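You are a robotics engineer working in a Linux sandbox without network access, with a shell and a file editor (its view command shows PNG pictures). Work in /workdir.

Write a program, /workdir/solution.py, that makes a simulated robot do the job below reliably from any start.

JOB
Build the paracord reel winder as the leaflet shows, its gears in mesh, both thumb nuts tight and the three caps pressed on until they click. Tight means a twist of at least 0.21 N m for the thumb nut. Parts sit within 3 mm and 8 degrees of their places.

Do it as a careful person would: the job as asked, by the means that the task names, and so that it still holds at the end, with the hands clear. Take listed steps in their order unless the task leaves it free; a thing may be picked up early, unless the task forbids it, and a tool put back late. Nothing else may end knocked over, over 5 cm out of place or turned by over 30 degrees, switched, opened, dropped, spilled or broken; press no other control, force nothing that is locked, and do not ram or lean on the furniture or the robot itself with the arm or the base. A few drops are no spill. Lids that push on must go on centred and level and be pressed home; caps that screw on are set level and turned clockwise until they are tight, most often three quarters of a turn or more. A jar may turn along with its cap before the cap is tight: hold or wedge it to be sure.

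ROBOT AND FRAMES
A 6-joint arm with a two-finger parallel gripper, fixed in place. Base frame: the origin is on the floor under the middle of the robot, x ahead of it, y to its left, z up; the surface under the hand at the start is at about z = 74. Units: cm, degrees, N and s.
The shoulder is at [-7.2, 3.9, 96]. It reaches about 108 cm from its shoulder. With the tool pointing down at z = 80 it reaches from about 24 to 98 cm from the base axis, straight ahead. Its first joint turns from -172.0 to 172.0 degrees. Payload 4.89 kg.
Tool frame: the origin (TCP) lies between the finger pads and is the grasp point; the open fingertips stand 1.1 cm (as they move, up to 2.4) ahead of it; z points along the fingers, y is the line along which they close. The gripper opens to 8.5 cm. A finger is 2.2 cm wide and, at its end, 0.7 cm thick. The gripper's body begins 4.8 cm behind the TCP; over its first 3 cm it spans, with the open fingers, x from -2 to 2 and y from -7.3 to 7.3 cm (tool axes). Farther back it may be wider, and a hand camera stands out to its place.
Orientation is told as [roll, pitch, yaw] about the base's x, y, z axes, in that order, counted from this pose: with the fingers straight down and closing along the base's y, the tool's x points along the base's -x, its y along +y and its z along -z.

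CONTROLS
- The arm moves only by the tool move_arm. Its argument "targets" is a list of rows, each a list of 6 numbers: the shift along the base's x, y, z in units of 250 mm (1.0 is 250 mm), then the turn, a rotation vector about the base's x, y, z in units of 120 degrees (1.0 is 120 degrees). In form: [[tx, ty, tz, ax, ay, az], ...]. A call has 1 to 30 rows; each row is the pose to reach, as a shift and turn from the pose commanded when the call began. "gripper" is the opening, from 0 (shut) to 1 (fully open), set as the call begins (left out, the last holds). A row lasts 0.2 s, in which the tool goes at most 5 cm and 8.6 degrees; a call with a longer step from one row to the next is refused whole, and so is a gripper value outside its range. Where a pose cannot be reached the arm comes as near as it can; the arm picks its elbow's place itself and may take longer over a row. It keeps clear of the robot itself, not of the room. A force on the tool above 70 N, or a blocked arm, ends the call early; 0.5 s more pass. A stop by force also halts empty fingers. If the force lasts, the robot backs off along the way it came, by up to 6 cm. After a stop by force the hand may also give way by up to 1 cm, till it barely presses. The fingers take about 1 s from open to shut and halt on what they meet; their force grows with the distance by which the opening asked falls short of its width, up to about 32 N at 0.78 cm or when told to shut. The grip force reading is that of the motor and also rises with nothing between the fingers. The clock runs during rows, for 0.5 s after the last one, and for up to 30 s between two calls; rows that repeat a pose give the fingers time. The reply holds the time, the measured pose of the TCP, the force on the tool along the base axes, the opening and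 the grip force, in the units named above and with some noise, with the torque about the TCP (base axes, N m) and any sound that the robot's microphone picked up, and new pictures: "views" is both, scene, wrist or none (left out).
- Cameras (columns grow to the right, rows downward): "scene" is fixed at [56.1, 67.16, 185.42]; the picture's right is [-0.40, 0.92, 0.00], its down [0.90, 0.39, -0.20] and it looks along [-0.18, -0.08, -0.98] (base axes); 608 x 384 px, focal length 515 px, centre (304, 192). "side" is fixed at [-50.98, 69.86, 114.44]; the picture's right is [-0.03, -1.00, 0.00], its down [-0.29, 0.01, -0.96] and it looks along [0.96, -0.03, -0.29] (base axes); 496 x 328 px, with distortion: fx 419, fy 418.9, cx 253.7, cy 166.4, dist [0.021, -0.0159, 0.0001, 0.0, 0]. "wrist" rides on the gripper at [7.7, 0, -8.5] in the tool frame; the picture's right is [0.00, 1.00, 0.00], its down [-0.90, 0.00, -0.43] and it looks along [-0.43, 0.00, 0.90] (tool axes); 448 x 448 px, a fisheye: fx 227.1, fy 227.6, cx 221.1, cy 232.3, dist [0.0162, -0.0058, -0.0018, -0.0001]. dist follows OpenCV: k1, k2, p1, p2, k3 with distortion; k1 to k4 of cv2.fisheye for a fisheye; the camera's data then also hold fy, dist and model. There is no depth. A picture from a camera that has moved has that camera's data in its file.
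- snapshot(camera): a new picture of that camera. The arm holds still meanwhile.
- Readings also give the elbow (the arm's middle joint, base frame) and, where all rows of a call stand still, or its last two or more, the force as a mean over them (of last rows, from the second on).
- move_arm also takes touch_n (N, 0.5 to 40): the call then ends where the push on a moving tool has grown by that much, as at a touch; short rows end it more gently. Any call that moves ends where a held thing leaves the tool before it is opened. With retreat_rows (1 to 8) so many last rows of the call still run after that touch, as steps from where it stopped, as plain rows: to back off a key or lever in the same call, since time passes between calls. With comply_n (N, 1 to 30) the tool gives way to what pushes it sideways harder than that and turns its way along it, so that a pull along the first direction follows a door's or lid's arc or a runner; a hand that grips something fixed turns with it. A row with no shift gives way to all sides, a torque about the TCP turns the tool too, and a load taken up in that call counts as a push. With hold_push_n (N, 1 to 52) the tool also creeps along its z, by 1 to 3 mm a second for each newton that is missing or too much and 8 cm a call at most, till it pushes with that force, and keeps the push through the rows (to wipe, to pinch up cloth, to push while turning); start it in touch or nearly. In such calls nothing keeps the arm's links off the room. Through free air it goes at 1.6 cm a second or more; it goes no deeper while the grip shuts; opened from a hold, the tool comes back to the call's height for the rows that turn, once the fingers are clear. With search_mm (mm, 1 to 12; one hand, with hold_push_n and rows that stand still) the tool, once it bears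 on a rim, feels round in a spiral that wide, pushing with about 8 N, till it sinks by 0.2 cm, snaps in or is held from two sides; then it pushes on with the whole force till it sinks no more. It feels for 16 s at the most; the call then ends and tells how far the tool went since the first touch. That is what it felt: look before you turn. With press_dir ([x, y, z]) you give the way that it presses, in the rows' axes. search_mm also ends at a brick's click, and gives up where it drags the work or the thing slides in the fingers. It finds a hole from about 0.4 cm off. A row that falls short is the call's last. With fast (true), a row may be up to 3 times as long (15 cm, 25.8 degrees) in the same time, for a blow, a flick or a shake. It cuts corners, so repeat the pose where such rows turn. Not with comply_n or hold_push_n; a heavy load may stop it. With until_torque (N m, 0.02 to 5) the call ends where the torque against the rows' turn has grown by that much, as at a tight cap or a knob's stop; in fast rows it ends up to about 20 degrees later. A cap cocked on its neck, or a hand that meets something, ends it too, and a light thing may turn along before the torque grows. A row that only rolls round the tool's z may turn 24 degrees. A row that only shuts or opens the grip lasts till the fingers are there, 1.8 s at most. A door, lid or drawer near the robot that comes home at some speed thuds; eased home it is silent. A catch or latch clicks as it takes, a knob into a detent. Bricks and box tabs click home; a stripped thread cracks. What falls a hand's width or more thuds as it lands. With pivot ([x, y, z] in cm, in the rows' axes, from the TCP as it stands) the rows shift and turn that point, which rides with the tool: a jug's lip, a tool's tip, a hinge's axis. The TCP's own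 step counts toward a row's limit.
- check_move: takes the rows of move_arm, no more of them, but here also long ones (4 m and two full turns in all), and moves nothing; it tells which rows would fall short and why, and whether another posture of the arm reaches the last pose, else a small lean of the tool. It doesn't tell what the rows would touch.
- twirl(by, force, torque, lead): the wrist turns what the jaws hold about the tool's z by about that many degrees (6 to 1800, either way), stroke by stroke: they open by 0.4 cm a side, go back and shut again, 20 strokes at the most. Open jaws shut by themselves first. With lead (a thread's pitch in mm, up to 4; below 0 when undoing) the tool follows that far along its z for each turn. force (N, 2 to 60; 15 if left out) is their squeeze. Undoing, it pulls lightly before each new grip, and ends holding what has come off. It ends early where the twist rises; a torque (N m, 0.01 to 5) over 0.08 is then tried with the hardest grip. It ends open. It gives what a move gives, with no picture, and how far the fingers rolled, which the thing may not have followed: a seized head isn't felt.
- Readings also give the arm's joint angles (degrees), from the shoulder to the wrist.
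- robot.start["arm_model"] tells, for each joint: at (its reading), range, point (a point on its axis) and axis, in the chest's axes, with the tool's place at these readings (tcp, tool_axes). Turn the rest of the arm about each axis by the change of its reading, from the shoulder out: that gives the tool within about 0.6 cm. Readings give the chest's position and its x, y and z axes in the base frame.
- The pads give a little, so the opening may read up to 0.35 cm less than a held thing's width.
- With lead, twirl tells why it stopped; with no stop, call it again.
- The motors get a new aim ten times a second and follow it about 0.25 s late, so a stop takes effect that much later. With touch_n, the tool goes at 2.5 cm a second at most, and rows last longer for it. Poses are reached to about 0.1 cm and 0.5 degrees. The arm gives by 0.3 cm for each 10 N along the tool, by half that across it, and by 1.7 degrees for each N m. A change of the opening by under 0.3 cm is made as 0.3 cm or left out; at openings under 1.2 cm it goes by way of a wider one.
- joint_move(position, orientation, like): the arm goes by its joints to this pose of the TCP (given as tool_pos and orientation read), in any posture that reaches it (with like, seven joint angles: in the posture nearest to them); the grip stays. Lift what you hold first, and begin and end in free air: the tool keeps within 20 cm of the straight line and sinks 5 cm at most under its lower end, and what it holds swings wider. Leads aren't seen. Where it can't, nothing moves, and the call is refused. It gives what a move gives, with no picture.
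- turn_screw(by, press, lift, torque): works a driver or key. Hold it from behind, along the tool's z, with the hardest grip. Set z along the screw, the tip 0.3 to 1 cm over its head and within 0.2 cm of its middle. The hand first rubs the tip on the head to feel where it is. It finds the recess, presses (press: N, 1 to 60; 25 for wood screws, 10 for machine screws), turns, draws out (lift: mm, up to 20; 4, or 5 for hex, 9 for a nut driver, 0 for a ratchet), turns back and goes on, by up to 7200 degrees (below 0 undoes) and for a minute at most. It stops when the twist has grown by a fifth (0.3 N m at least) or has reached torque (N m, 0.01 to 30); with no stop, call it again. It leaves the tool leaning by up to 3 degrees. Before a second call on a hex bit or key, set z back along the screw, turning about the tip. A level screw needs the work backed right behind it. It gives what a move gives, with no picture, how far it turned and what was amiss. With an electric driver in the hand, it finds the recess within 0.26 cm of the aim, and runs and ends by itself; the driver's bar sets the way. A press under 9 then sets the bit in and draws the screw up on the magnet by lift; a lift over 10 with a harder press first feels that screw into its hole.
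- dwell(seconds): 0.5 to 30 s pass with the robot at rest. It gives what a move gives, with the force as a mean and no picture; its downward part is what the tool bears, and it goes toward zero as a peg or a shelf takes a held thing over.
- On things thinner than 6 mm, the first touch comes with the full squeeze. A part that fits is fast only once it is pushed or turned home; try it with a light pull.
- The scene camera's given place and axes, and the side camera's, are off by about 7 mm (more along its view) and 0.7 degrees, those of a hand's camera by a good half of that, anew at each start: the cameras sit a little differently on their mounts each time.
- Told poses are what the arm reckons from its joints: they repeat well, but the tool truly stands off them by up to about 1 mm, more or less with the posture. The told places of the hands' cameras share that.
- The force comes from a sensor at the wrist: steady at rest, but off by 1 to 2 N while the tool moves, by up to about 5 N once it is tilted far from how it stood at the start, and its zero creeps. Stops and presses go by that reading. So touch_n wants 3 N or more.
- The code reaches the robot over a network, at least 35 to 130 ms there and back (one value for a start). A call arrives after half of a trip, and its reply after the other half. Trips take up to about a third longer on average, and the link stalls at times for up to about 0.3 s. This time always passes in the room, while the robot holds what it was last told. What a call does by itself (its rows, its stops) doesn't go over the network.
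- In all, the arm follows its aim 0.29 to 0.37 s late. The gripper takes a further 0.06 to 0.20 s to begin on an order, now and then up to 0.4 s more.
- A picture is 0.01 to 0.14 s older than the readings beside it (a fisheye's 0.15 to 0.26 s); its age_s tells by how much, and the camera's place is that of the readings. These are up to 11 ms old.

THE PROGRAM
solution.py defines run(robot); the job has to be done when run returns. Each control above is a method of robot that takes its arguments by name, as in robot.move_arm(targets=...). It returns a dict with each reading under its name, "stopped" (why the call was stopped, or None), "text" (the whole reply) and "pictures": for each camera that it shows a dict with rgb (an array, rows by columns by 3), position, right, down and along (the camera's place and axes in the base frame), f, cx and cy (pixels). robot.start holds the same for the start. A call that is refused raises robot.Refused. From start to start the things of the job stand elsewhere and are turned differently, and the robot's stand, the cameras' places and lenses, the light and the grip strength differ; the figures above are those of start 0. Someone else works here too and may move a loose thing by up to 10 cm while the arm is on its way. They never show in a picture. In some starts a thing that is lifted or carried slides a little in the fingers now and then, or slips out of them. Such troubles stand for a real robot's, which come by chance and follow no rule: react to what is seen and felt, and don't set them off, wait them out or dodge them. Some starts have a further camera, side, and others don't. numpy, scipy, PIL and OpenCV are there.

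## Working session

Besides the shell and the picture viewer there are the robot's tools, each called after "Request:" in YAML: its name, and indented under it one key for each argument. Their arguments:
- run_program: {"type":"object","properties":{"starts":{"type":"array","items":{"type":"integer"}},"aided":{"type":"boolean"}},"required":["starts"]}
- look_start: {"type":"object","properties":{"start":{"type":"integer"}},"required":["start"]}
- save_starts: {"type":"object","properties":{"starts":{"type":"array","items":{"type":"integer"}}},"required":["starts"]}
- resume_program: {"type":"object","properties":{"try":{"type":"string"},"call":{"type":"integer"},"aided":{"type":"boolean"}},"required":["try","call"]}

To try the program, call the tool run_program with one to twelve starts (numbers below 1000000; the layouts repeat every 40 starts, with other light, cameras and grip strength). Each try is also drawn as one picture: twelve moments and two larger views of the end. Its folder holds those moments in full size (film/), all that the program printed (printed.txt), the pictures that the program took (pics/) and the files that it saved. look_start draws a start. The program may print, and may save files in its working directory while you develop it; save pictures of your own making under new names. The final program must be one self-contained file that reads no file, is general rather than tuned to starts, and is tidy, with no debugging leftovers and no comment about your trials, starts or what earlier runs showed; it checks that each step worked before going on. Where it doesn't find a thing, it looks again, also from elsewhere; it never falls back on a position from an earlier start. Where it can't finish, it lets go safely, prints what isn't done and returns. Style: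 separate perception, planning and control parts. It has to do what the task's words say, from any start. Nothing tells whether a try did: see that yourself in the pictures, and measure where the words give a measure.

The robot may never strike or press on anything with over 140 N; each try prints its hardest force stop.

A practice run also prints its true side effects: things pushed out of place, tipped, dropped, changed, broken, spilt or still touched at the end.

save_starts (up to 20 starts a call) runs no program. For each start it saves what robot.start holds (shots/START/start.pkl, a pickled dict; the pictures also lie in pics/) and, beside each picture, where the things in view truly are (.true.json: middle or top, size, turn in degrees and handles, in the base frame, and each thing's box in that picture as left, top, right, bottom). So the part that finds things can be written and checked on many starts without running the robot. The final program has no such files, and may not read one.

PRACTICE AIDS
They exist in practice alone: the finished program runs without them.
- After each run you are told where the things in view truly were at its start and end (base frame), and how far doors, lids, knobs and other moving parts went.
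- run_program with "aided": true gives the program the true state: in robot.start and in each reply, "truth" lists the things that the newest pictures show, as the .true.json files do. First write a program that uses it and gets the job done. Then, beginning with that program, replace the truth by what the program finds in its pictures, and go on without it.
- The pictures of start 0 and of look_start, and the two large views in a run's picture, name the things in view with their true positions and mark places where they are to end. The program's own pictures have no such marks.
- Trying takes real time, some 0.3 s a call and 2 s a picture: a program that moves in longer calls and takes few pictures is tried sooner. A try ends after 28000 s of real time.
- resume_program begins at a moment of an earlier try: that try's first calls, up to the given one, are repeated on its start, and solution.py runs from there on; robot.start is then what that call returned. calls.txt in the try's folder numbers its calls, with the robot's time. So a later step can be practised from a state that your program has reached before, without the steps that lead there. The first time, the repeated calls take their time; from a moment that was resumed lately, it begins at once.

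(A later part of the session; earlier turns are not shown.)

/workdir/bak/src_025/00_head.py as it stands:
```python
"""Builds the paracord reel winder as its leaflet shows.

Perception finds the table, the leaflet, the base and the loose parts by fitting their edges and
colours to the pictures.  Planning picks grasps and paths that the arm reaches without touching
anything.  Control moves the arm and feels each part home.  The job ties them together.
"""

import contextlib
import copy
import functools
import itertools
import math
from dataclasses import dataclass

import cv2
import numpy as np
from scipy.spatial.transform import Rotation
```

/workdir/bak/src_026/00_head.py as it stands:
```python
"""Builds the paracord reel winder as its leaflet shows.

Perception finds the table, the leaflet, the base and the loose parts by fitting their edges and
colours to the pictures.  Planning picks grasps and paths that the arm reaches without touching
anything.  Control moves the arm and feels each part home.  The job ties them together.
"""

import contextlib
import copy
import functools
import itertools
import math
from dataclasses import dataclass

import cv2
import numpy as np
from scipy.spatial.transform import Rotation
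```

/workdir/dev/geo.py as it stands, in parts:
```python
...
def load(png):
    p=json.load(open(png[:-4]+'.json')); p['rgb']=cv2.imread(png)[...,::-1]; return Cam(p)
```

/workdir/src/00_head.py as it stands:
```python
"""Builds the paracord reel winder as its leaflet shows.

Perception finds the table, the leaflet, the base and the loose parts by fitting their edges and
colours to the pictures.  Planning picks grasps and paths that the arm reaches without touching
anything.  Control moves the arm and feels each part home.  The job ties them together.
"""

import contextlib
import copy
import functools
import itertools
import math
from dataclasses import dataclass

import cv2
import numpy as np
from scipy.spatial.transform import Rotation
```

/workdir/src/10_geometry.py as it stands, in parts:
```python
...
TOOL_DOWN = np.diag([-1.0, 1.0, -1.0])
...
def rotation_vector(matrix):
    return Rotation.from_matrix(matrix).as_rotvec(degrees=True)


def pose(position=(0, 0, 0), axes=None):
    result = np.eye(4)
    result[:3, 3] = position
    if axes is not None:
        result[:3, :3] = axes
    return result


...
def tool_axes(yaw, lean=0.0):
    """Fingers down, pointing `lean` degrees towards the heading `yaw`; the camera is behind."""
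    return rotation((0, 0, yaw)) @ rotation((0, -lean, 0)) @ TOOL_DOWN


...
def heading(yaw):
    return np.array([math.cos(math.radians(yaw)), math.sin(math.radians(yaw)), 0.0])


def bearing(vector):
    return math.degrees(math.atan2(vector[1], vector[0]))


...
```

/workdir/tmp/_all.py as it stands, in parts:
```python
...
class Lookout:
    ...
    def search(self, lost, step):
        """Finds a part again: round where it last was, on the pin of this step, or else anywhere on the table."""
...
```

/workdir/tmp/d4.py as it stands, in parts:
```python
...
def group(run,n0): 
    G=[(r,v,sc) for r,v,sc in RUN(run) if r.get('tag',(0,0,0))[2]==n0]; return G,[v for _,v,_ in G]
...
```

Request:
resume_program:
  try: "027_start12"
  call: 699

```text
start 12: the program ran to its end; ended at 1806 s after 2 calls; force stops 0; side effects: none; picture: runs/028_start12/film.png
truly, at the start (base frame, cm): winder base middle [24.4, -51.9, 79.4], turned 32.0 degrees; shaft bush middle [63.0, -29.7, 74.4], turned -164.0 degrees; large gear middle [39.8, -26.7, 76.3], turned 47.0 degrees; shaft bush middle [52.1, -12.3, 74.4], turned -18.0 degrees; middle gear middle [47.0, -18.9, 75.2], turned 48.0 degrees; shaft bush middle [25.4, -22.7, 74.4], turned -112.0 degrees; small gear middle [38.7, -16.3, 76.3], turned 130.0 degrees; pillar middle [31.2, -20.2, 75.7], turned -5.0 degrees; pillar middle [48.5, -41.1, 75.7], turned 105.0 degrees; bridge plate middle [20.5, -37.0, 75.6], turned -129.0 degrees; crank middle [4.8, -46.1, 76.0], turned 151.0 degrees; winder reel middle [6.5, -68.8, 76.0], turned 1.0 degrees; cord guide middle [18.3, -83.6, 78.9], turned -161.0 degrees; shaft cap middle [-1.1, -61.6, 74.7], turned 101.0 degrees; shaft cap middle [0.0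, -55.7, 74.7], turned -81.0 degrees; shaft cap middle [-5.6, -57.4, 74.7], turned -162.0 degrees
truly, at the end (base frame, cm): winder base middle [24.4, -51.8, 79.4], turned 32.0 degrees; shaft bush middle [18.3, -55.8, 75.8], turned -179.0 degrees; large gear middle [18.3, -55.8, 78.6], turned 33.0 degrees; shaft bush middle [23.1, -52.7, 75.8], turned -13.0 degrees; middle gear middle [23.1, -52.7, 77.5], turned 42.0 degrees; shaft bush middle [27.0, -50.2, 75.8], turned -117.0 degrees; small gear middle [27.0, -50.3, 78.6], turned 123.0 degrees; pillar middle [32.4, -46.8, 77.1], turned -9.0 degrees; pillar middle [13.5, -58.7, 77.1], turned 149.0 degrees; bridge plate middle [23.0, -52.9, 79.2], turned 32.0 degrees; crank middle [4.8, -46.1, 76.0], turned 151.0 degrees; winder reel middle [27.0, -50.3, 81.8], turned 33.0 degrees; cord guide middle [18.3, -83.6, 78.9], turned -161.0 degrees; shaft cap middle [-1.1, -61.6, 74.7], turned 101.0 degrees; shaft cap middle [0.0, -55.7, 74.7], turned -81.0 degrees; shaft cap middle [-5.6, -57.4, 74.7], turned -162.0 degrees
[3.35, -45.35, 82.63] [-0.2, -0.2, 160.3] [-0.3, -0.1, -0.1] [-110.3, 12.4, 0.0, 129.1, 141.2, 90.2, 89.4]
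time_s: 1804.5
tool_pos: [3.37, -45.4, 81.56]
orientation: [-0.2, -0.2, 160.3]
force: [0.2, 0.5, -0.6]
mean force: [0.0, 0.51, -0.5]
wrist_torque: [-0.05, 0.03, 0.01]
grip_width: 5.07
grip_force: 0.1
joint angles: [-110.3, 13.9, 0.0, 129.5, 143.1, 90.2, 89.4]
elbow: [3.09, -9.79, 137.3]
joints allow a turn about the tool's z of: [80.0, -260.0]
chest position: [-0.01, 0.0, 96.01]
chest axes: [[1.0, 0.0, 0.0], [0.0, 1.0, 0.0], [0.0, 0.0, 1.0]]
time_s: 1806.2
tool_pos: [3.37, -45.4, 81.56]
orientation: [-0.2, -0.2, 160.3]
force: [0.0, 0.6, -0.6]
mean force: [-0.01, 0.65, -0.75]
wrist_torque: [-0.07, 0.01, 0.01]
grip_width: 5.07
grip_force: 0.0
joint angles: [-110.3, 13.8, 0.0, 129.5, 143.1, 90.2, 89.4]
elbow: [3.09, -9.79, 137.3]
chest pos
```

```bash
cd /workdir && cat > solution.py <<'EOF'
import numpy as np
def run(robot):
    s=robot.start
    r=robot.move_arm(targets=[[0,0,-0.02*i,0,0,0] for i in list(range(1,13))+[12,12]],touch_n=10,views='both')
    print(r['text'][:700])
    r=robot.dwell(seconds=1); print(r['text'][:200])
EOF
```

```text
(no output)
```

Request:
resume_program:
  try: "027_start12"
  call: 699

```text
start 12: the program ran to its end; ended at 1808 s after 2 calls; force stops 0; side effects: none; picture: runs/029_start12/film.png
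truly, at the start (base frame, cm): winder base middle [24.4, -51.9, 79.4], turned 32.0 degrees; shaft bush middle [63.0, -29.7, 74.4], turned -164.0 degrees; large gear middle [39.8, -26.7, 76.3], turned 47.0 degrees; shaft bush middle [52.1, -12.3, 74.4], turned -18.0 degrees; middle gear middle [47.0, -18.9, 75.2], turned 48.0 degrees; shaft bush middle [25.4, -22.7, 74.4], turned -112.0 degrees; small gear middle [38.7, -16.3, 76.3], turned 130.0 degrees; pillar middle [31.2, -20.2, 75.7], turned -5.0 degrees; pillar middle [48.5, -41.1, 75.7], turned 105.0 degrees; bridge plate middle [20.5, -37.0, 75.6], turned -129.0 degrees; crank middle [4.8, -46.1, 76.0], turned 151.0 degrees; winder reel middle [6.5, -68.8, 76.0], turned 1.0 degrees; cord guide middle [18.3, -83.6, 78.9], turned -161.0 degrees; shaft cap middle [-1.1, -61.6, 74.7], turned 101.0 degrees; shaft cap middle [0.0, -55.7, 74.7], turned -81.0 degrees; shaft cap middle [-5.6, -57.4, 74.7], turned -162.0 degrees
truly, at the end (base frame, cm): winder base middle [24.4, -51.8, 79.4], turned 32.0 degrees; large gear middle [18.3, -55.8, 78.6], turned 33.0 degrees; middle gear middle [23.1, -52.7, 77.5], turned 42.0 degrees; small gear middle [27.0, -50.3, 78.6], turned 123.0 degrees; pillar middle [32.4, -46.8, 77.1], turned -9.0 degrees; pillar middle [13.5, -58.7, 77.1], turned 149.0 degrees; bridge plate middle [23.0, -52.9, 79.2], turned 32.0 degrees; crank middle [4.8, -46.1, 76.0], turned 151.0 degrees; winder reel middle [27.0, -50.3, 81.8], turned 33.0 degrees; cord guide middle [18.3, -83.6, 78.9], turned -161.0 degrees; shaft cap middle [-1.1, -61.6, 74.7], turned 101.0 degrees; shaft cap middle [0.0, -55.7, 74.7], turned -81.0 degrees; shaft cap middle [-5.6, -57.4, 74.7], turned -162.0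 degrees; thumb nut middle [32.4, -46.8, 80.3], turned 73.0 degrees; thumb nut middle [13.5, -58.8, 80.3], turned -109.0 degrees; plate rest middle [20.5, -37.0, 74.6], turned -129.0 degrees
time_s: 1805.9
tool_pos: [3.37, -45.4, 77.81]
orientation: [-0.2, -0.2, 160.3]
force: [0.5, 0.2, -0.4]
wrist_torque: [0.0, 0.08, 0.0]
grip_width: 5.07
grip_force: 0.0
joint angles: [-110.3, 19.4, 0.0, 130.8, 150.0, 90.2, 89.4]
elbow: [1.8, -13.5, 136.09]
out of reach, approached as far as the arm can: row 11 (row 11: the arm would meet the robot's body; short by 0.8 cm and 0.0 degrees)
joints allow a turn about the tool's z of: [80.0, -260.0]
chest position: [-0.01, 0.0, 96.01]
chest axes: [[1.0, 0.0, 0.0], [0.0, 1.0, 0.0], [0.0, 0.0, 1.0]]
time_s: 1807.5
tool_pos: [3.37, -45.4, 77.82]
orientation: [-0.2, -0.2, 160.3]
force: [0.3, 0.0, 0.0]
mean force: [0.38, 0.1, -0.31]
wrist_torque: [0.02, 0.05, 0.0]
grip_width: 5.07
grip_force: 0.1
jo
```

```bash
cd /workdir && cat src/00_head.py src/10_geometry.py > solution.py && cat >> solution.py <<'EOF'
def run(robot):
    s=robot.start
    T=pose(s["tool_pos"], Rotation.from_euler("xyz", s["orientation"], degrees=True).as_matrix() @ TOOL_DOWN)
    def chk(g):
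        row=np.r_[(g[:3,3]-T[:3,3])/25, rotation_vector(g[:3,:3]@T[:3,:3].T)/120].tolist()
        return robot.check_move(targets=[row])
    r=chk(pose((3.4,-45.4,76.0),tool_axes(160))); print({k:v for k,v in r.items() if k not in('pictures',)})
    f=open('probe.txt','w')
    import time; t=time.time()
    for yaw in range(0,360,30):
        for lean in (0,-20,20):
            r=chk(pose((3.4,-45.4,76.0),tool_axes(yaw,lean))); print(yaw,lean,r['text'][:200].replace('\n',' | '),file=f)
    for x in (-15,-8,-2,3.4,9,15):
      for y in (-36,-40,-45,-50,-55):
            r=chk(pose((x,y,76.0),tool_axes(160,0))); print(x,y,r['text'][:200].replace('\n',' | '),file=f)
    print(time.time()-t)
    print(s.get('arm_model'))
EOF
```

```text
(no output)
```

Request:
resume_program:
  try: "027_start12"
  call: 699

```text
start 12: the program ran to its end; ended at 1810 s after 67 calls; force stops 0; side effects: none; picture: runs/030_start12/film.png
truly, at the start (base frame, cm): winder base middle [24.4, -51.9, 79.4], turned 32.0 degrees; shaft bush middle [63.0, -29.7, 74.4], turned -164.0 degrees; large gear middle [39.8, -26.7, 76.3], turned 47.0 degrees; shaft bush middle [52.1, -12.3, 74.4], turned -18.0 degrees; middle gear middle [47.0, -18.9, 75.2], turned 48.0 degrees; shaft bush middle [25.4, -22.7, 74.4], turned -112.0 degrees; small gear middle [38.7, -16.3, 76.3], turned 130.0 degrees; pillar middle [31.2, -20.2, 75.7], turned -5.0 degrees; pillar middle [48.5, -41.1, 75.7], turned 105.0 degrees; bridge plate middle [20.5, -37.0, 75.6], turned -129.0 degrees; crank middle [4.8, -46.1, 76.0], turned 151.0 degrees; winder reel middle [6.5, -68.8, 76.0], turned 1.0 degrees; cord guide middle [18.3, -83.6, 78.9], turned -161.0 degrees; shaft cap middle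 [-1.1, -61.6, 74.7], turned 101.0 degrees; shaft cap middle [0.0, -55.7, 74.7], turned -81.0 degrees; shaft cap middle [-5.6, -57.4, 74.7], turned -162.0 degrees
truly, at the end (base frame, cm): winder base middle [24.4, -51.8, 79.4], turned 32.0 degrees; large gear middle [18.3, -55.8, 78.6], turned 33.0 degrees; middle gear middle [23.1, -52.7, 77.5], turned 42.0 degrees; small gear middle [27.0, -50.3, 78.6], turned 123.0 degrees; pillar middle [32.4, -46.8, 77.1], turned -9.0 degrees; pillar middle [13.5, -58.7, 77.1], turned 149.0 degrees; bridge plate middle [23.0, -52.9, 79.2], turned 32.0 degrees; crank middle [4.8, -46.1, 76.0], turned 151.0 degrees; winder reel middle [27.0, -50.3, 81.8], turned 33.0 degrees; cord guide middle [18.3, -83.6, 78.9], turned -161.0 degrees; shaft cap middle [-1.1, -61.6, 74.7], turned 101.0 degrees; shaft cap middle [0.0, -55.7, 74.7], turned -81.0 degrees; shaft cap middle [-5.6, -57.4, 74.7], turned -162.0 degrees; thumb nut middle [32.4, -46.8, 80.3], turned 73.0 degrees; thumb nut middle [13.5, -58.8, 80.3], turned -109.0 degrees; plate rest middle [20.5, -37.0, 74.6], turned -129.0 degrees
{'stopped': None, 'text': "would fall short: row 1 (row 1: the arm would meet the robot's body; short by 1.9 cm and 0.0 degrees; no clear posture reaches the last pose from here; it does with the tool turned by [-6.0, 14.0, 0.0] degrees about the base axes)", 'would fall short': "row 1 (row 1: the arm would meet the robot's body; short by 1.9 cm and 0.0 degrees; no clear posture reaches the last pose from here; it does with the tool turned by [-6.0, 14.0, 0.0] degrees about the base axes)"}
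6.188364505767822
{'at': [-64.66, 8.41, 0.0, 92.83, 101.26, 90.04, -64.79], 'range': [[-170.0, 170.0], [-95.0, 112.0], [0.0, 0.0], [2.0, 164.0], [-66.0, 273.0], [-170.0, 170.0], [-175.0, 175.0]], 'point': [[6.0, 0.0, 0.0], [18.47, 5.91, 0.0], [18.47, 5.91, 0.0], [9.29, -5.32, 42.04], [25.75, -40.06, 34.4], [37.23, -34.63, 34.4], [41.5, -43.67, 24.41]], 'axis': [[0.0, 0.0, 1.0], [0.9038, 0.428, 0.0], [0.0, 0.0, 0.0], [0.9038, 0.428, 0.0], [-0.9038, -0.428, 0.0], [-0.428, 0.9038, -0.0003], [-0.0005, -0.0006, -1.0]], 'slides': [False, False, False, False, False, False, False], 'tcp': [41.49, -43.68, 10.2], 'tool_axes': [[-1.0, -0.0022, 0.0005], [-0.0022, 1.0, -0.0006], [-0.0005, -0.0006, -1.0]]}
```

```bash
cd /workdir && cat runs/030_start12/probe.txt | cut -c1-220
```

```text
0 0 would fall short: row 1 (row 1: joint 6 at its end (1 is at the shoulder); short by 3.1 cm and 74.0 degrees; no clear posture reaches the last pose from here; it does with the tool turned by [-11.0, 1
0 -20 would fall short: row 1 (row 1: joint 6 at its end (1 is at the shoulder); short by 3.2 cm and 78.0 degrees; another posture of the arm reaches the last pose)
0 20 would fall short: row 1 (row 1: the arm would meet the robot's body; short by 4.5 cm and 109.0 degrees; no clear posture reaches the last pose from here; it does with the tool turned by [0.0, 30.0, 0.
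30 0 would fall short: row 1 (row 1: joint 6 at its end (1 is at the shoulder); short by 2.2 cm and 44.0 degrees; no clear posture reaches the last pose from here; it does with the tool turned by [-7.0, 13
30 -20 would fall short: row 1 (row 1: joint 6 at its end (1 is at the shoulder); short by 2.3 cm and 46.0 degrees; another posture of the arm reaches the last pose)
30 20 would fall short: row 1 (row 1: the arm would meet the robot's body; short by 4.1 cm and 81.0 degrees; no clear posture reaches the last pose from here; it does with the tool turned by [12.0, 7.0, 5.0
60 0 would fall short: row 1 (row 1: the arm would meet the robot's body; short by 1.8 cm and 28.0 degrees; no clear posture reaches the last pose from here; it does with the tool turned by [-13.0, 8.0, 0.
60 -20 would fall short: row 1 (row 1: the arm would meet the robot's body; short by 4.4 cm and 68.0 degrees; another posture of the arm reaches the last pose)
60 20 would fall short: row 1 (row 1: the arm would meet the robot's body; short by 3.1 cm and 47.0 degrees; no clear posture reaches the last pose from here; it does with the tool turned by [-7.0, -12.0, -
90 0 would fall short: row 1 (row 1: the arm would meet the robot's body; short by 1.8 cm and 20.0 degrees; another posture of the arm reaches the last pose)
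90 -20 would fall short: row 1 (row 1: the arm would meet the robot's body; short by 4.5 cm and 49.0 degrees; no clear posture reaches the last pose from here; it does with the tool turned by [0.0, 14.0, -5.
90 20 every row is in reach
120 0 would fall short: row 1 (row 1: the arm would meet the robot's body; short by 1.9 cm and 11.0 degrees; no clear posture reaches the last pose from here; it does with the tool turned by [-7.0, 13.0, 0.
120 -20 would fall short: row 1 (row 1: the arm would meet the robot's body; short by 4.4 cm and 29.0 degrees; no clear posture reaches the last pose from here; it does with the tool turned by [-14.0, 24.0, -
120 20 every row is in reach
150 0 would fall short: row 1 (row 1: the arm would meet the robot's body; short by 1.9 cm and 3.0 degrees; no clear posture reaches the last pose from here; it does with the tool turned by [-13.0, 8.0, 0.0
150 -20 would fall short: row 1 (row 1: the arm would meet the robot's body; short by 4.1 cm and 15.0 degrees; no clear posture reaches the last pose from here; it does with the tool turned by [-7.0, 28.0, -7
150 20 every row is in reach
180 0 would fall short: row 1 (row 1: the arm would meet the robot's body; short by 1.9 cm and 6.0 degrees; no clear posture reaches the last pose from here; it does with the tool turned by [15.0, 0.0, 0.0]
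180 -20 would fall short: row 1 (row 1: the arm would meet the robot's body; short by 4.0 cm and 17.0 degrees; no clear posture reaches the last pose from here; it does with the tool turned by [0.0, 30.0, 0.0
180 20 every row is in reach
210 0 would fall short: row 1 (row 1: the arm would meet the robot's body; short by 1.9 cm and 14.0 degrees; no clear posture reaches the last pose from here; it does with the tool turned by [13.0, 7.0, 0.0
210 -20 would fall short: row 1 (row 1: the arm would meet the robot's body; short by 4.2 cm and 34.0 degrees; no clear posture reaches the last pose from here; it does with the tool turned by [24.0, 14.0, 10
210 20 every row is in reach
240 0 would fall short: row 1 (row 1: the arm would meet the robot's body; short by 1.9 cm and 23.0 degrees; no clear posture reaches the last pose from here; it does with the tool turned by [8.0, 13.0, 0.0
240 -20 would fall short: row 1 (row 1: the arm would meet the robot's body; short by 4.3 cm and 53.0 degrees; no clear posture reaches the last pose from here; it does with the tool turned by [7.0, 12.0, 5.0
240 20 every row is in reach
270 0 would fall short: row 1 (row 1: the arm would meet the robot's body; short by 2.0 cm and 32.0 degrees; no clear posture reaches the last pose from here; it does with the tool turned by [0.0, 15.0, 0.0
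270 -20 would fall short: row 1 (row 1: the arm would meet the robot's body; short by 4.3 cm and 72.0 degrees; another posture of the arm reaches the last pose)
270 20 would fall short: row 1 (row 1: the arm would meet the robot's body; short by 2.7 cm and 45.0 degrees; no clear posture reaches the last pose from here; it does with the tool turned by [0.0, 14.0, -5.
300 0 would fall short: row 1 (row 1: the arm would meet the robot's body; short by 2.0 cm and 42.0 degrees; no clear posture reaches the last pose from here; it does with the tool turned by [-7.0, 13.0, 0.
300 -20 every row is in reach
300 20 would fall short: row 1 (row 1: the arm would meet the robot's body; short by 4.1 cm and 88.0 degrees; no clear posture reaches the last pose from here; it does with the tool turned by [-14.0, 24.0, -
330 0 would fall short: row 1 (row 1: the arm would meet the robot's body; short by 2.0 cm and 50.0 degrees; no clear posture reaches the last pose from here; it does with the tool turned by [-4.0, 15.0, 0.
330 -20 every row is in reach
330 20 would fall short: row 1 (row 1: the arm would meet the robot's body; short by 4.9 cm and 125.0 degrees; no clear posture reaches the last pose from here; it does with the tool turned by [-7.0, 28.0, -
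-15 -36 would fall short: row 1 (row 1: the arm would meet the robot's body; short by 18.3 cm and 0.0 degrees; no clear posture reaches the last pose from here)
-15 -40 would fall short: row 1 (row 1: the arm would meet the robot's body; short by 16.8 cm and 0.0 degrees; no clear posture reaches the last pose from here)
-15 -45 would fall short: row 1 (row 1: the arm would meet the robot's body; short by 15.9 cm and 0.0 degrees; no clear posture reaches the last pose from here)
-15 -50 would fall short: row 1 (row 1: the arm would meet the robot's body; short by 16.0 cm and 0.0 degrees; no clear posture reaches the last pose from here)
-15 -55 would fall short: row 1 (row 1: the arm would meet the robot's body; short by 18.1 cm and 0.0 degrees; no clear posture reaches the last pose from here; it does with the tool turned by [10.0, 28.0, 0.
-8 -36 would fall short: row 1 (row 1: the arm would meet the robot's body; short by 13.0 cm and 0.0 degrees; no clear posture reaches the last pose from here)
-8 -40 would fall short: row 1 (row 1: the arm would meet the robot's body; short by 10.7 cm and 0.0 degrees; no clear posture reaches the last pose from here)
-8 -45 would fall short: row 1 (row 1: the arm would meet the robot's body; short by 9.3 cm and 0.0 degrees; no clear posture reaches the last pose from here; it does with the tool turned by [10.0, 28.0, 0.0
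-8 -50 would fall short: row 1 (row 1: the arm would meet the robot's body; short by 10.5 cm and 0.0 degrees; no clear posture reaches the last pose from here; it does with the tool turned by [-13.0, 27.0, 0
-8 -55 would fall short: row 1 (row 1: the arm would meet the robot's body; short by 12.9 cm and 0.0 degrees; no clear posture reaches the last pose from here; it does with the tool turned by [5.0, 14.0, 0.0
-2 -36 would fall short: row 1 (row 1: the arm would meet the robot's body; short by 9.8 cm and 0.0 degrees; no clear posture reaches the last pose from here; it does with the tool turned by [10.0, 28.0, 0.0
-2 -40 would fall short: row 1 (row 1: the arm would meet the robot's body; short by 6.3 cm and 0.0 degrees; no clear posture reaches the last pose from here; it does with the tool turned by [10.0, 28.0, 0.0
-2 -45 would fall short: row 1 (row 1: the arm would meet the robot's body; short by 4.8 cm and 0.0 degrees; no clear posture reaches the last pose from here; it does with the tool turned by [-13.0, 27.0, 0.
-2 -50 would fall short: row 1 (row 1: the arm would meet the robot's body; short by 6.5 cm and 0.0 degrees; no clear posture reaches the last pose from here; it does with the tool turned by [-6.0, 14.0, 0.0
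-2 -55 would fall short: row 1 (row 1: the arm would meet the robot's body; short by 9.4 cm and 0.0 degrees; no clear posture reaches the last pose from here; it does with the tool turned by [14.0, -5.0, 0.0
3.4 -36 would fall short: row 1 (row 1: the arm would meet the robot's body; short by 8.0 cm and 0.0 degrees; no clear posture reaches the last pose from here; it does with the tool turned by [5.0, 14.0, 0.0]
3.4 -40 would fall short: row 1 (row 1: the arm would meet the robot's body; short by 3.6 cm and 0.0 degrees; no clear posture reaches the last pose from here; it does with the tool turned by [-6.0, 14.0, 0.0
3.4 -45 would fall short: row 1 (row 1: the arm would meet the robot's body; short by 1.8 cm and 0.0 degrees; no clear posture reaches the last pose from here; it does with the tool turned by [-6.0, 14.0, 0.0
3.4 -50 would fall short: row 1 (row 1: the arm would meet the robot's body; short by 3.4 cm and 0.0 degrees; another posture of the arm reaches the last pose)
3.4 -55 every row is in reach
9 -36 would fall short: row 1 (row 1: the arm would meet the robot's body; short by 5.7 cm and 0.0 degrees; no clear posture reaches the last pose from here; it does with the tool turned by [14.0, -5.0, 0.0
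9 -40 every row is in reach
9 -45 every row is in reach
9 -50 every row is in reach
9 -55 every row is in reach
15 -36 every row is in reach
15 -40 every row is in reach
15 -45 every row is in reach
15 -50 every row is in reach
15 -55 every row is in reach
```

View /workdir/runs/029_start12/film.png

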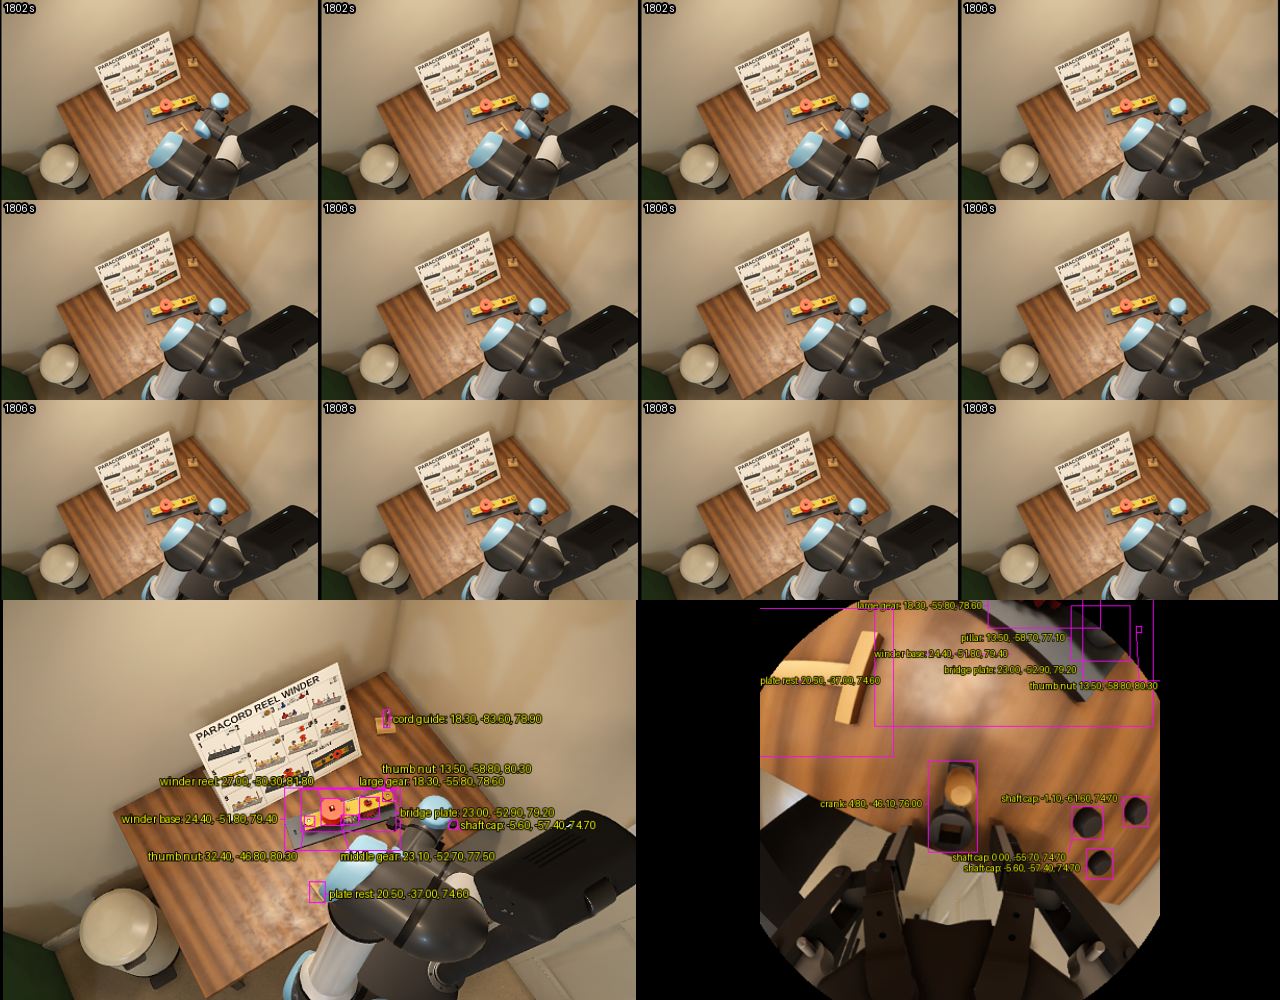

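```bash
cd /workdir && ls shots/12 shots/12/* | head -20; python3 - <<'EOF'
import pickle,numpy as np,cv2
ims=[]
for i in (12,6,14,32,0,3):
    s=pickle.load(open(f'/workdir/shots/{i}/start.pkl','rb'))
    print(i,s['tool_pos'],s['pictures']['scene']['position'],list(s['pictures']),s['chest position'])
    ims.append(cv2.resize(s['pictures']['scene']['rgb'][...,::-1],(608,384)))
cv2.imwrite('/workdir/tmp/v1.png',np.vstack([np.hstack(ims[:2]),np.hstack(ims[2:4]),np.hstack(ims[4:])]))
EOF
```

```text
shots/12/start.pkl

shots/12:
pics
start.pkl

shots/12/pics:
000_scene.json
000_scene.png
000_scene.true.json
000_side.json
000_side.png
000_side.true.json
000_wrist.json
000_wrist.png
000_wrist.true.json
12 [41.52, -43.66, 106.19] [ 17.26   4.75 215.99] ['scene', 'wrist', 'side'] [-0.01, 0.0, 96.01]
6 [4.77, 58.62, 107.15] [ 28.17  22.19 178.6 ] ['scene', 'wrist', 'side'] [-0.01, 0.01, 96.01]
14 [56.05, 0.72, 112.42] [ 60.22  18.43 185.81] ['scene', 'wrist', 'side'] [-0.0, -0.0, 95.98]
32 [6.61, 49.41, 104.23] [ 11.39  36.58 180.23] ['scene', 'wrist', 'side'] [-0.0, -0.0, 95.99]
0 [9.67, 60.37, 111.31] [ 56.1   67.16 185.42] ['scene', 'wrist', 'side'] [0.0, 0.01, 96.01]
3 [51.36, 37.75, 109.78] [ 61.59  -8.17 221.7 ] ['scene', 'wrist', 'side'] [-0.02, 0.02, 96.01]
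```

View /workdir/tmp/v1.png

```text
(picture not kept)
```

```bash
cd /workdir && ls runs/027_start12/film runs/029_start12/film; python3 - <<'EOF'
import cv2,glob,numpy as np
fs=sorted(glob.glob('/workdir/runs/027_start12/film/*.png'))
ims=[cv2.imread(f) for f in fs]; print(ims[0].shape)
cv2.imwrite('/workdir/tmp/v2.png',np.vstack([np.hstack([ims[0],ims[5]]),np.hstack([ims[8],ims[11]])]))
EOF
```

```text
runs/027_start12/film:
00_0s.png
01_56s.png
02_119s.png
03_201s.png
04_323s.png
05_496s.png
06_692s.png
07_904s.png
08_1118s.png
09_1378s.png
10_1697s.png
11_1993s.png

runs/029_start12/film:
00_1802s.png
01_1802s.png
02_1802s.png
03_1806s.png
04_1806s.png
05_1806s.png
06_1806s.png
07_1806s.png
08_1806s.png
09_1808s.png
10_1808s.png
11_1808s.png
(400, 640, 3)
```

View /workdir/tmp/v2.png

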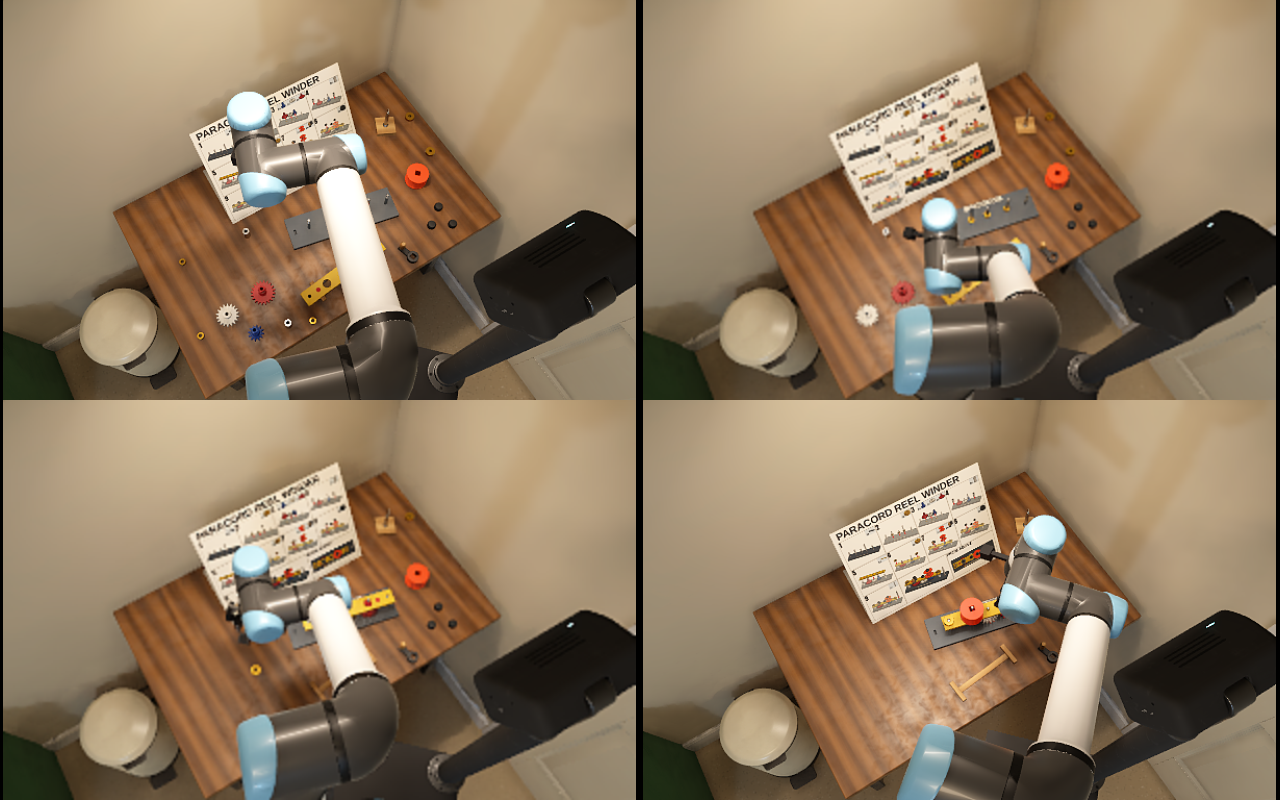

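```bash
cd /workdir && cat src/00_head.py src/10_geometry.py > solution.py && cat >> solution.py <<'EOF'
import pickle,re
def run(robot):
    s=robot.start
    T=pose(s["tool_pos"], Rotation.from_euler("xyz", s["orientation"], degrees=True).as_matrix() @ TOOL_DOWN)
    b0=bearing(T[:3,3]-(6,0,0)); out=[]
    f=open('probe.txt','w')
    def P(b,r,z): return pose(np.array([6,0,z])+r*heading(b),tool_axes(b))
    def chk(gs):
        rows=[];prev=None
        for g in gs:
            rows.append(np.r_[(g[:3,3]-T[:3,3])/25, rotation_vector(g[:3,:3]@T[:3,:3].T)/120].tolist())
        try: return robot.check_move(targets=rows)['text']
        except robot.Refused as e: return 'REFUSED '+str(e)
    def first(t):
        m=re.search(r'would fall short: rows? (\d+)',t); return int(m.group(1))-1 if m else None
    for sign in (-1,1):
      for z in (76,86,100,115):
        for r in (26,30,35,40,45,50,55,60,70,80,88):
            if sign>0 and (z not in (76,100) or r not in (26,35,50,70)): continue
            bs=[sign*b for b in range(10,175,15)]
            pre=[P(0,50,100),P(0,r,z)]
            t=chk(pre+[P(b,r,z) for b in bs]); i=first(t)
            if i is None or i<2: print(sign,z,r,t[:150],file=f); continue
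            lo=bs[i-3] if i>2 else 0
            fine=[lo+sign*k for k in range(0,16)]
            t=chk(pre+[P(b,r,z) for b in bs[:i-2]]+[P(b,r,z) for b in fine]); j=first(t)
            lim=fine[j-i] if j is not None and j>=i else None
            out.append((z,r,lim,t)); print(sign,z,r,lim,re.search(r'\((.*?);',t).group(1) if j else t[:100],file=f)
    pickle.dump(out,open('probe.pkl','wb'))
EOF
```

```text
(no output)
```

Request:
run_program:
  starts: [12,14,3]
  aided: true

```text
start 12: the program ran to its end; ended at 11 s after 101 calls; force stops 0; side effects: none; picture: runs/031_start12/film.png
truly, at the start (base frame, cm): winder base middle [24.4, -51.9, 79.4], turned 32.0 degrees; shaft bush middle [63.0, -29.7, 74.4], turned -164.0 degrees; large gear middle [39.8, -26.7, 76.3], turned 47.0 degrees; shaft bush middle [52.1, -12.3, 74.4], turned -18.0 degrees; middle gear middle [47.0, -18.9, 75.2], turned 48.0 degrees; shaft bush middle [25.4, -22.7, 74.4], turned -112.0 degrees; small gear middle [38.7, -16.3, 76.3], turned 130.0 degrees; pillar middle [31.2, -20.2, 75.7], turned -5.0 degrees; pillar middle [48.5, -41.1, 75.7], turned 105.0 degrees; bridge plate middle [20.5, -37.0, 75.6], turned -129.0 degrees; crank middle [4.8, -46.1, 76.0], turned 151.0 degrees; winder reel middle [6.5, -68.8, 76.0], turned 1.0 degrees; cord guide middle [18.3, -83.6, 78.9], turned -161.0 degrees; shaft cap middle [-1.1, -61.6, 74.7], turned 101.0 degrees; shaft cap middle [0.0, -55.7, 74.7], turned -81.0 degrees; shaft cap middle [-5.6, -57.4, 74.7], turned -162.0 degrees
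truly, at the end (base frame, cm): winder base middle [24.4, -51.9, 79.4], turned 32.0 degrees; shaft bush middle [63.0, -29.7, 74.4], turned -164.0 degrees; large gear middle [39.8, -26.7, 76.3], turned 47.0 degrees; shaft bush middle [52.1, -12.3, 74.4], turned -18.0 degrees; middle gear middle [47.0, -18.9, 75.2], turned 48.0 degrees; shaft bush middle [25.4, -22.7, 74.4], turned -112.0 degrees; small gear middle [38.7, -16.3, 76.3], turned 130.0 degrees; pillar middle [31.2, -20.2, 75.7], turned -5.0 degrees; pillar middle [48.5, -41.1, 75.7], turned 105.0 degrees; bridge plate middle [20.5, -37.0, 75.6], turned -129.0 degrees; crank middle [4.8, -46.1, 76.0], turned 151.0 degrees; winder reel middle [6.5, -68.8, 76.0], turned 1.0 degrees; cord guide middle [18.3, -83.6, 78.9], turned -161.0 degrees; shaft cap middle [-1.1, -61.6, 74.7], turned 101.0 degrees; shaft cap middle [0.0, -55.7, 74.7], turned -81.0 degrees; shaft cap middle [-5.6, -57.4, 74.7], turned -162.0 degrees

start 14: the program ran to its end; ended at 5 s after 101 calls; force stops 0; side effects: none; picture: runs/031_start14/film.png
truly, at the start (base frame, cm): winder base middle [63.3, 25.3, 79.4], turned 134.0 degrees; shaft bush middle [29.6, 49.3, 74.4], turned 16.0 degrees; large gear middle [36.9, 33.8, 76.3], turned 93.0 degrees; shaft bush middle [60.5, 38.5, 74.4], turned -72.0 degrees; middle gear middle [55.6, 64.5, 75.2], turned -131.0 degrees; shaft bush middle [40.4, 40.5, 74.4], turned 47.0 degrees; small gear middle [43.1, 60.5, 76.3], turned -132.0 degrees; pillar middle [49.7, 24.8, 75.7], turned -76.0 degrees; pillar middle [47.9, 48.2, 75.7], turned 56.0 degrees; bridge plate middle [48.9, 11.1, 75.6], turned -40.0 degrees; crank middle [79.7, -10.3, 76.0],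 turned -94.0 degrees; winder reel middle [78.7, 2.0, 76.0], turned -81.0 degrees; cord guide middle [91.2, -1.5, 78.9], turned -42.0 degrees; shaft cap middle [73.8, -13.6, 74.7], turned -163.0 degrees; shaft cap middle [87.8, 5.7, 74.7], turned 70.0 degrees; shaft cap middle [70.5, 5.1, 74.7], turned 110.0 degrees
truly, at the end (base frame, cm): winder base middle [63.3, 25.3, 79.4], turned 134.0 degrees; shaft bush middle [29.6, 49.3, 74.4], turned 16.0 degrees; large gear middle [36.9, 33.8, 76.3], turned 93.0 degrees; shaft bush middle [60.5, 38.5, 74.4], turned -72.0 degrees; middle gear middle [55.6, 64.5, 75.2], turned -131.0 degrees; shaft bush middle [40.4, 40.5, 74.4], turned 47.0 degrees; small gear middle [43.1, 60.5, 76.3], turned -132.0 degrees; pillar middle [49.7, 24.8, 75.7], turned -76.0 degrees; pillar middle [47.9, 48.2, 75.7], turned 56.0 degrees; bridge plate middle [48.9, 11.1, 75.6], turned -40.0 degrees; crank middle [79.7, -10.3, 76.0], turned -94.0 degrees; winder reel middle [78.7, 2.0, 76.0], turned -81.0 degrees; cord guide middle [91.2, -1.5, 78.9], turned -42.0 degrees; shaft cap middle [73.8, -13.6, 74.7], turned -163.0 degrees; shaft cap middle [87.8, 5.7, 74.7], turned 70.0 degrees; shaft cap middle [70.5, 5.1, 74.7], turned 110.0 degrees

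start 3: the program ran to its end; ended at 13 s after 101 calls; force stops 0; side effects: none; picture: runs/031_start3/film.png
truly, at the start (base frame, cm): winder base middle [72.0, 12.8, 79.4], turned -90.0 degrees; shaft bush middle [82.2, 49.3, 74.4], turned -126.0 degrees; large gear middle [73.0, 36.5, 76.3], turned -90.0 degrees; shaft bush middle [73.1, 48.7, 74.4], turned 166.0 degrees; middle gear middle [62.7, 36.1, 75.2], turned 98.0 degrees; shaft bush middle [74.9, 54.7, 74.4], turned -56.0 degrees; small gear middle [57.8, 44.9, 76.3], turned 154.0 degrees; pillar middle [82.6, 44.8, 75.7], turned 5.0 degrees; pillar middle [56.8, 51.5, 75.7], turned -149.0 degrees; bridge plate middle [55.4, 21.6, 75.6], turned -92.0 degrees; crank middle [61.1, -14.8, 76.0], turned 174.0 degrees; winder reel middle [72.6, -8.7, 76.0], turned -59.0 degrees; cord guide middle [86.0, -16.0, 78.9], turned -99.0 degrees; shaft cap middle [62.7, 20.6, 74.7], turned -20.0 degrees; shaft cap middle [67.0, -26.5, 74.7], turned 173.0 degrees; shaft cap middle [62.2, -9.3, 74.7], turned -138.0 degrees
truly, at the end (base frame, cm): winder base middle [72.0, 12.8, 79.4], turned -90.0 degrees; shaft bush middle [82.2, 49.3, 74.4], turned -126.0 degrees; large gear middle [73.0, 36.5, 76.3], turned -90.0 degrees; shaft bush middle [73.1, 48.7, 74.4], turned 166.0 degrees; middle gear middle [62.7, 36.1, 75.2], turned 98.0 degrees; shaft bush middle [74.9, 54.7, 74.4], turned -56.0 degrees; small gear middle [57.8, 44.9, 76.3], turned 154.0 degrees; pillar middle [82.6, 44.8, 75.7], turned 5.0 degrees; pillar middle [56.8, 51.5, 75.7], turned -149.0 degrees; bridge plate middle [55.4, 21.6, 75.6], turned -92.0 degrees; crank middle [61.1, -14.8, 76.0], turned 174.0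 degrees; winder reel middle [72.6, -8.7, 76.0], turned -59.0 degrees; cord guide middle [86.0, -16.0, 78.9], turned -99.0 degrees; shaft cap middle [62.7, 20.6, 74.7], turned -20.0 degrees; shaft cap middle [67.0, -26.5, 74.7], turned 173.0 degrees; shaft cap middle [62.2, -9.3, 74.7], turned -138.0 degrees
```

```bash
cd /workdir && paste <(cut -c1-70 runs/031_start12/probe.txt) <(cut -c1-50 runs/031_start14/probe.txt) <(cut -c1-50 runs/031_start3/probe.txt) | column -t -s$'\t' | cut -c1-170
```

```text
bash: column: command not found
```

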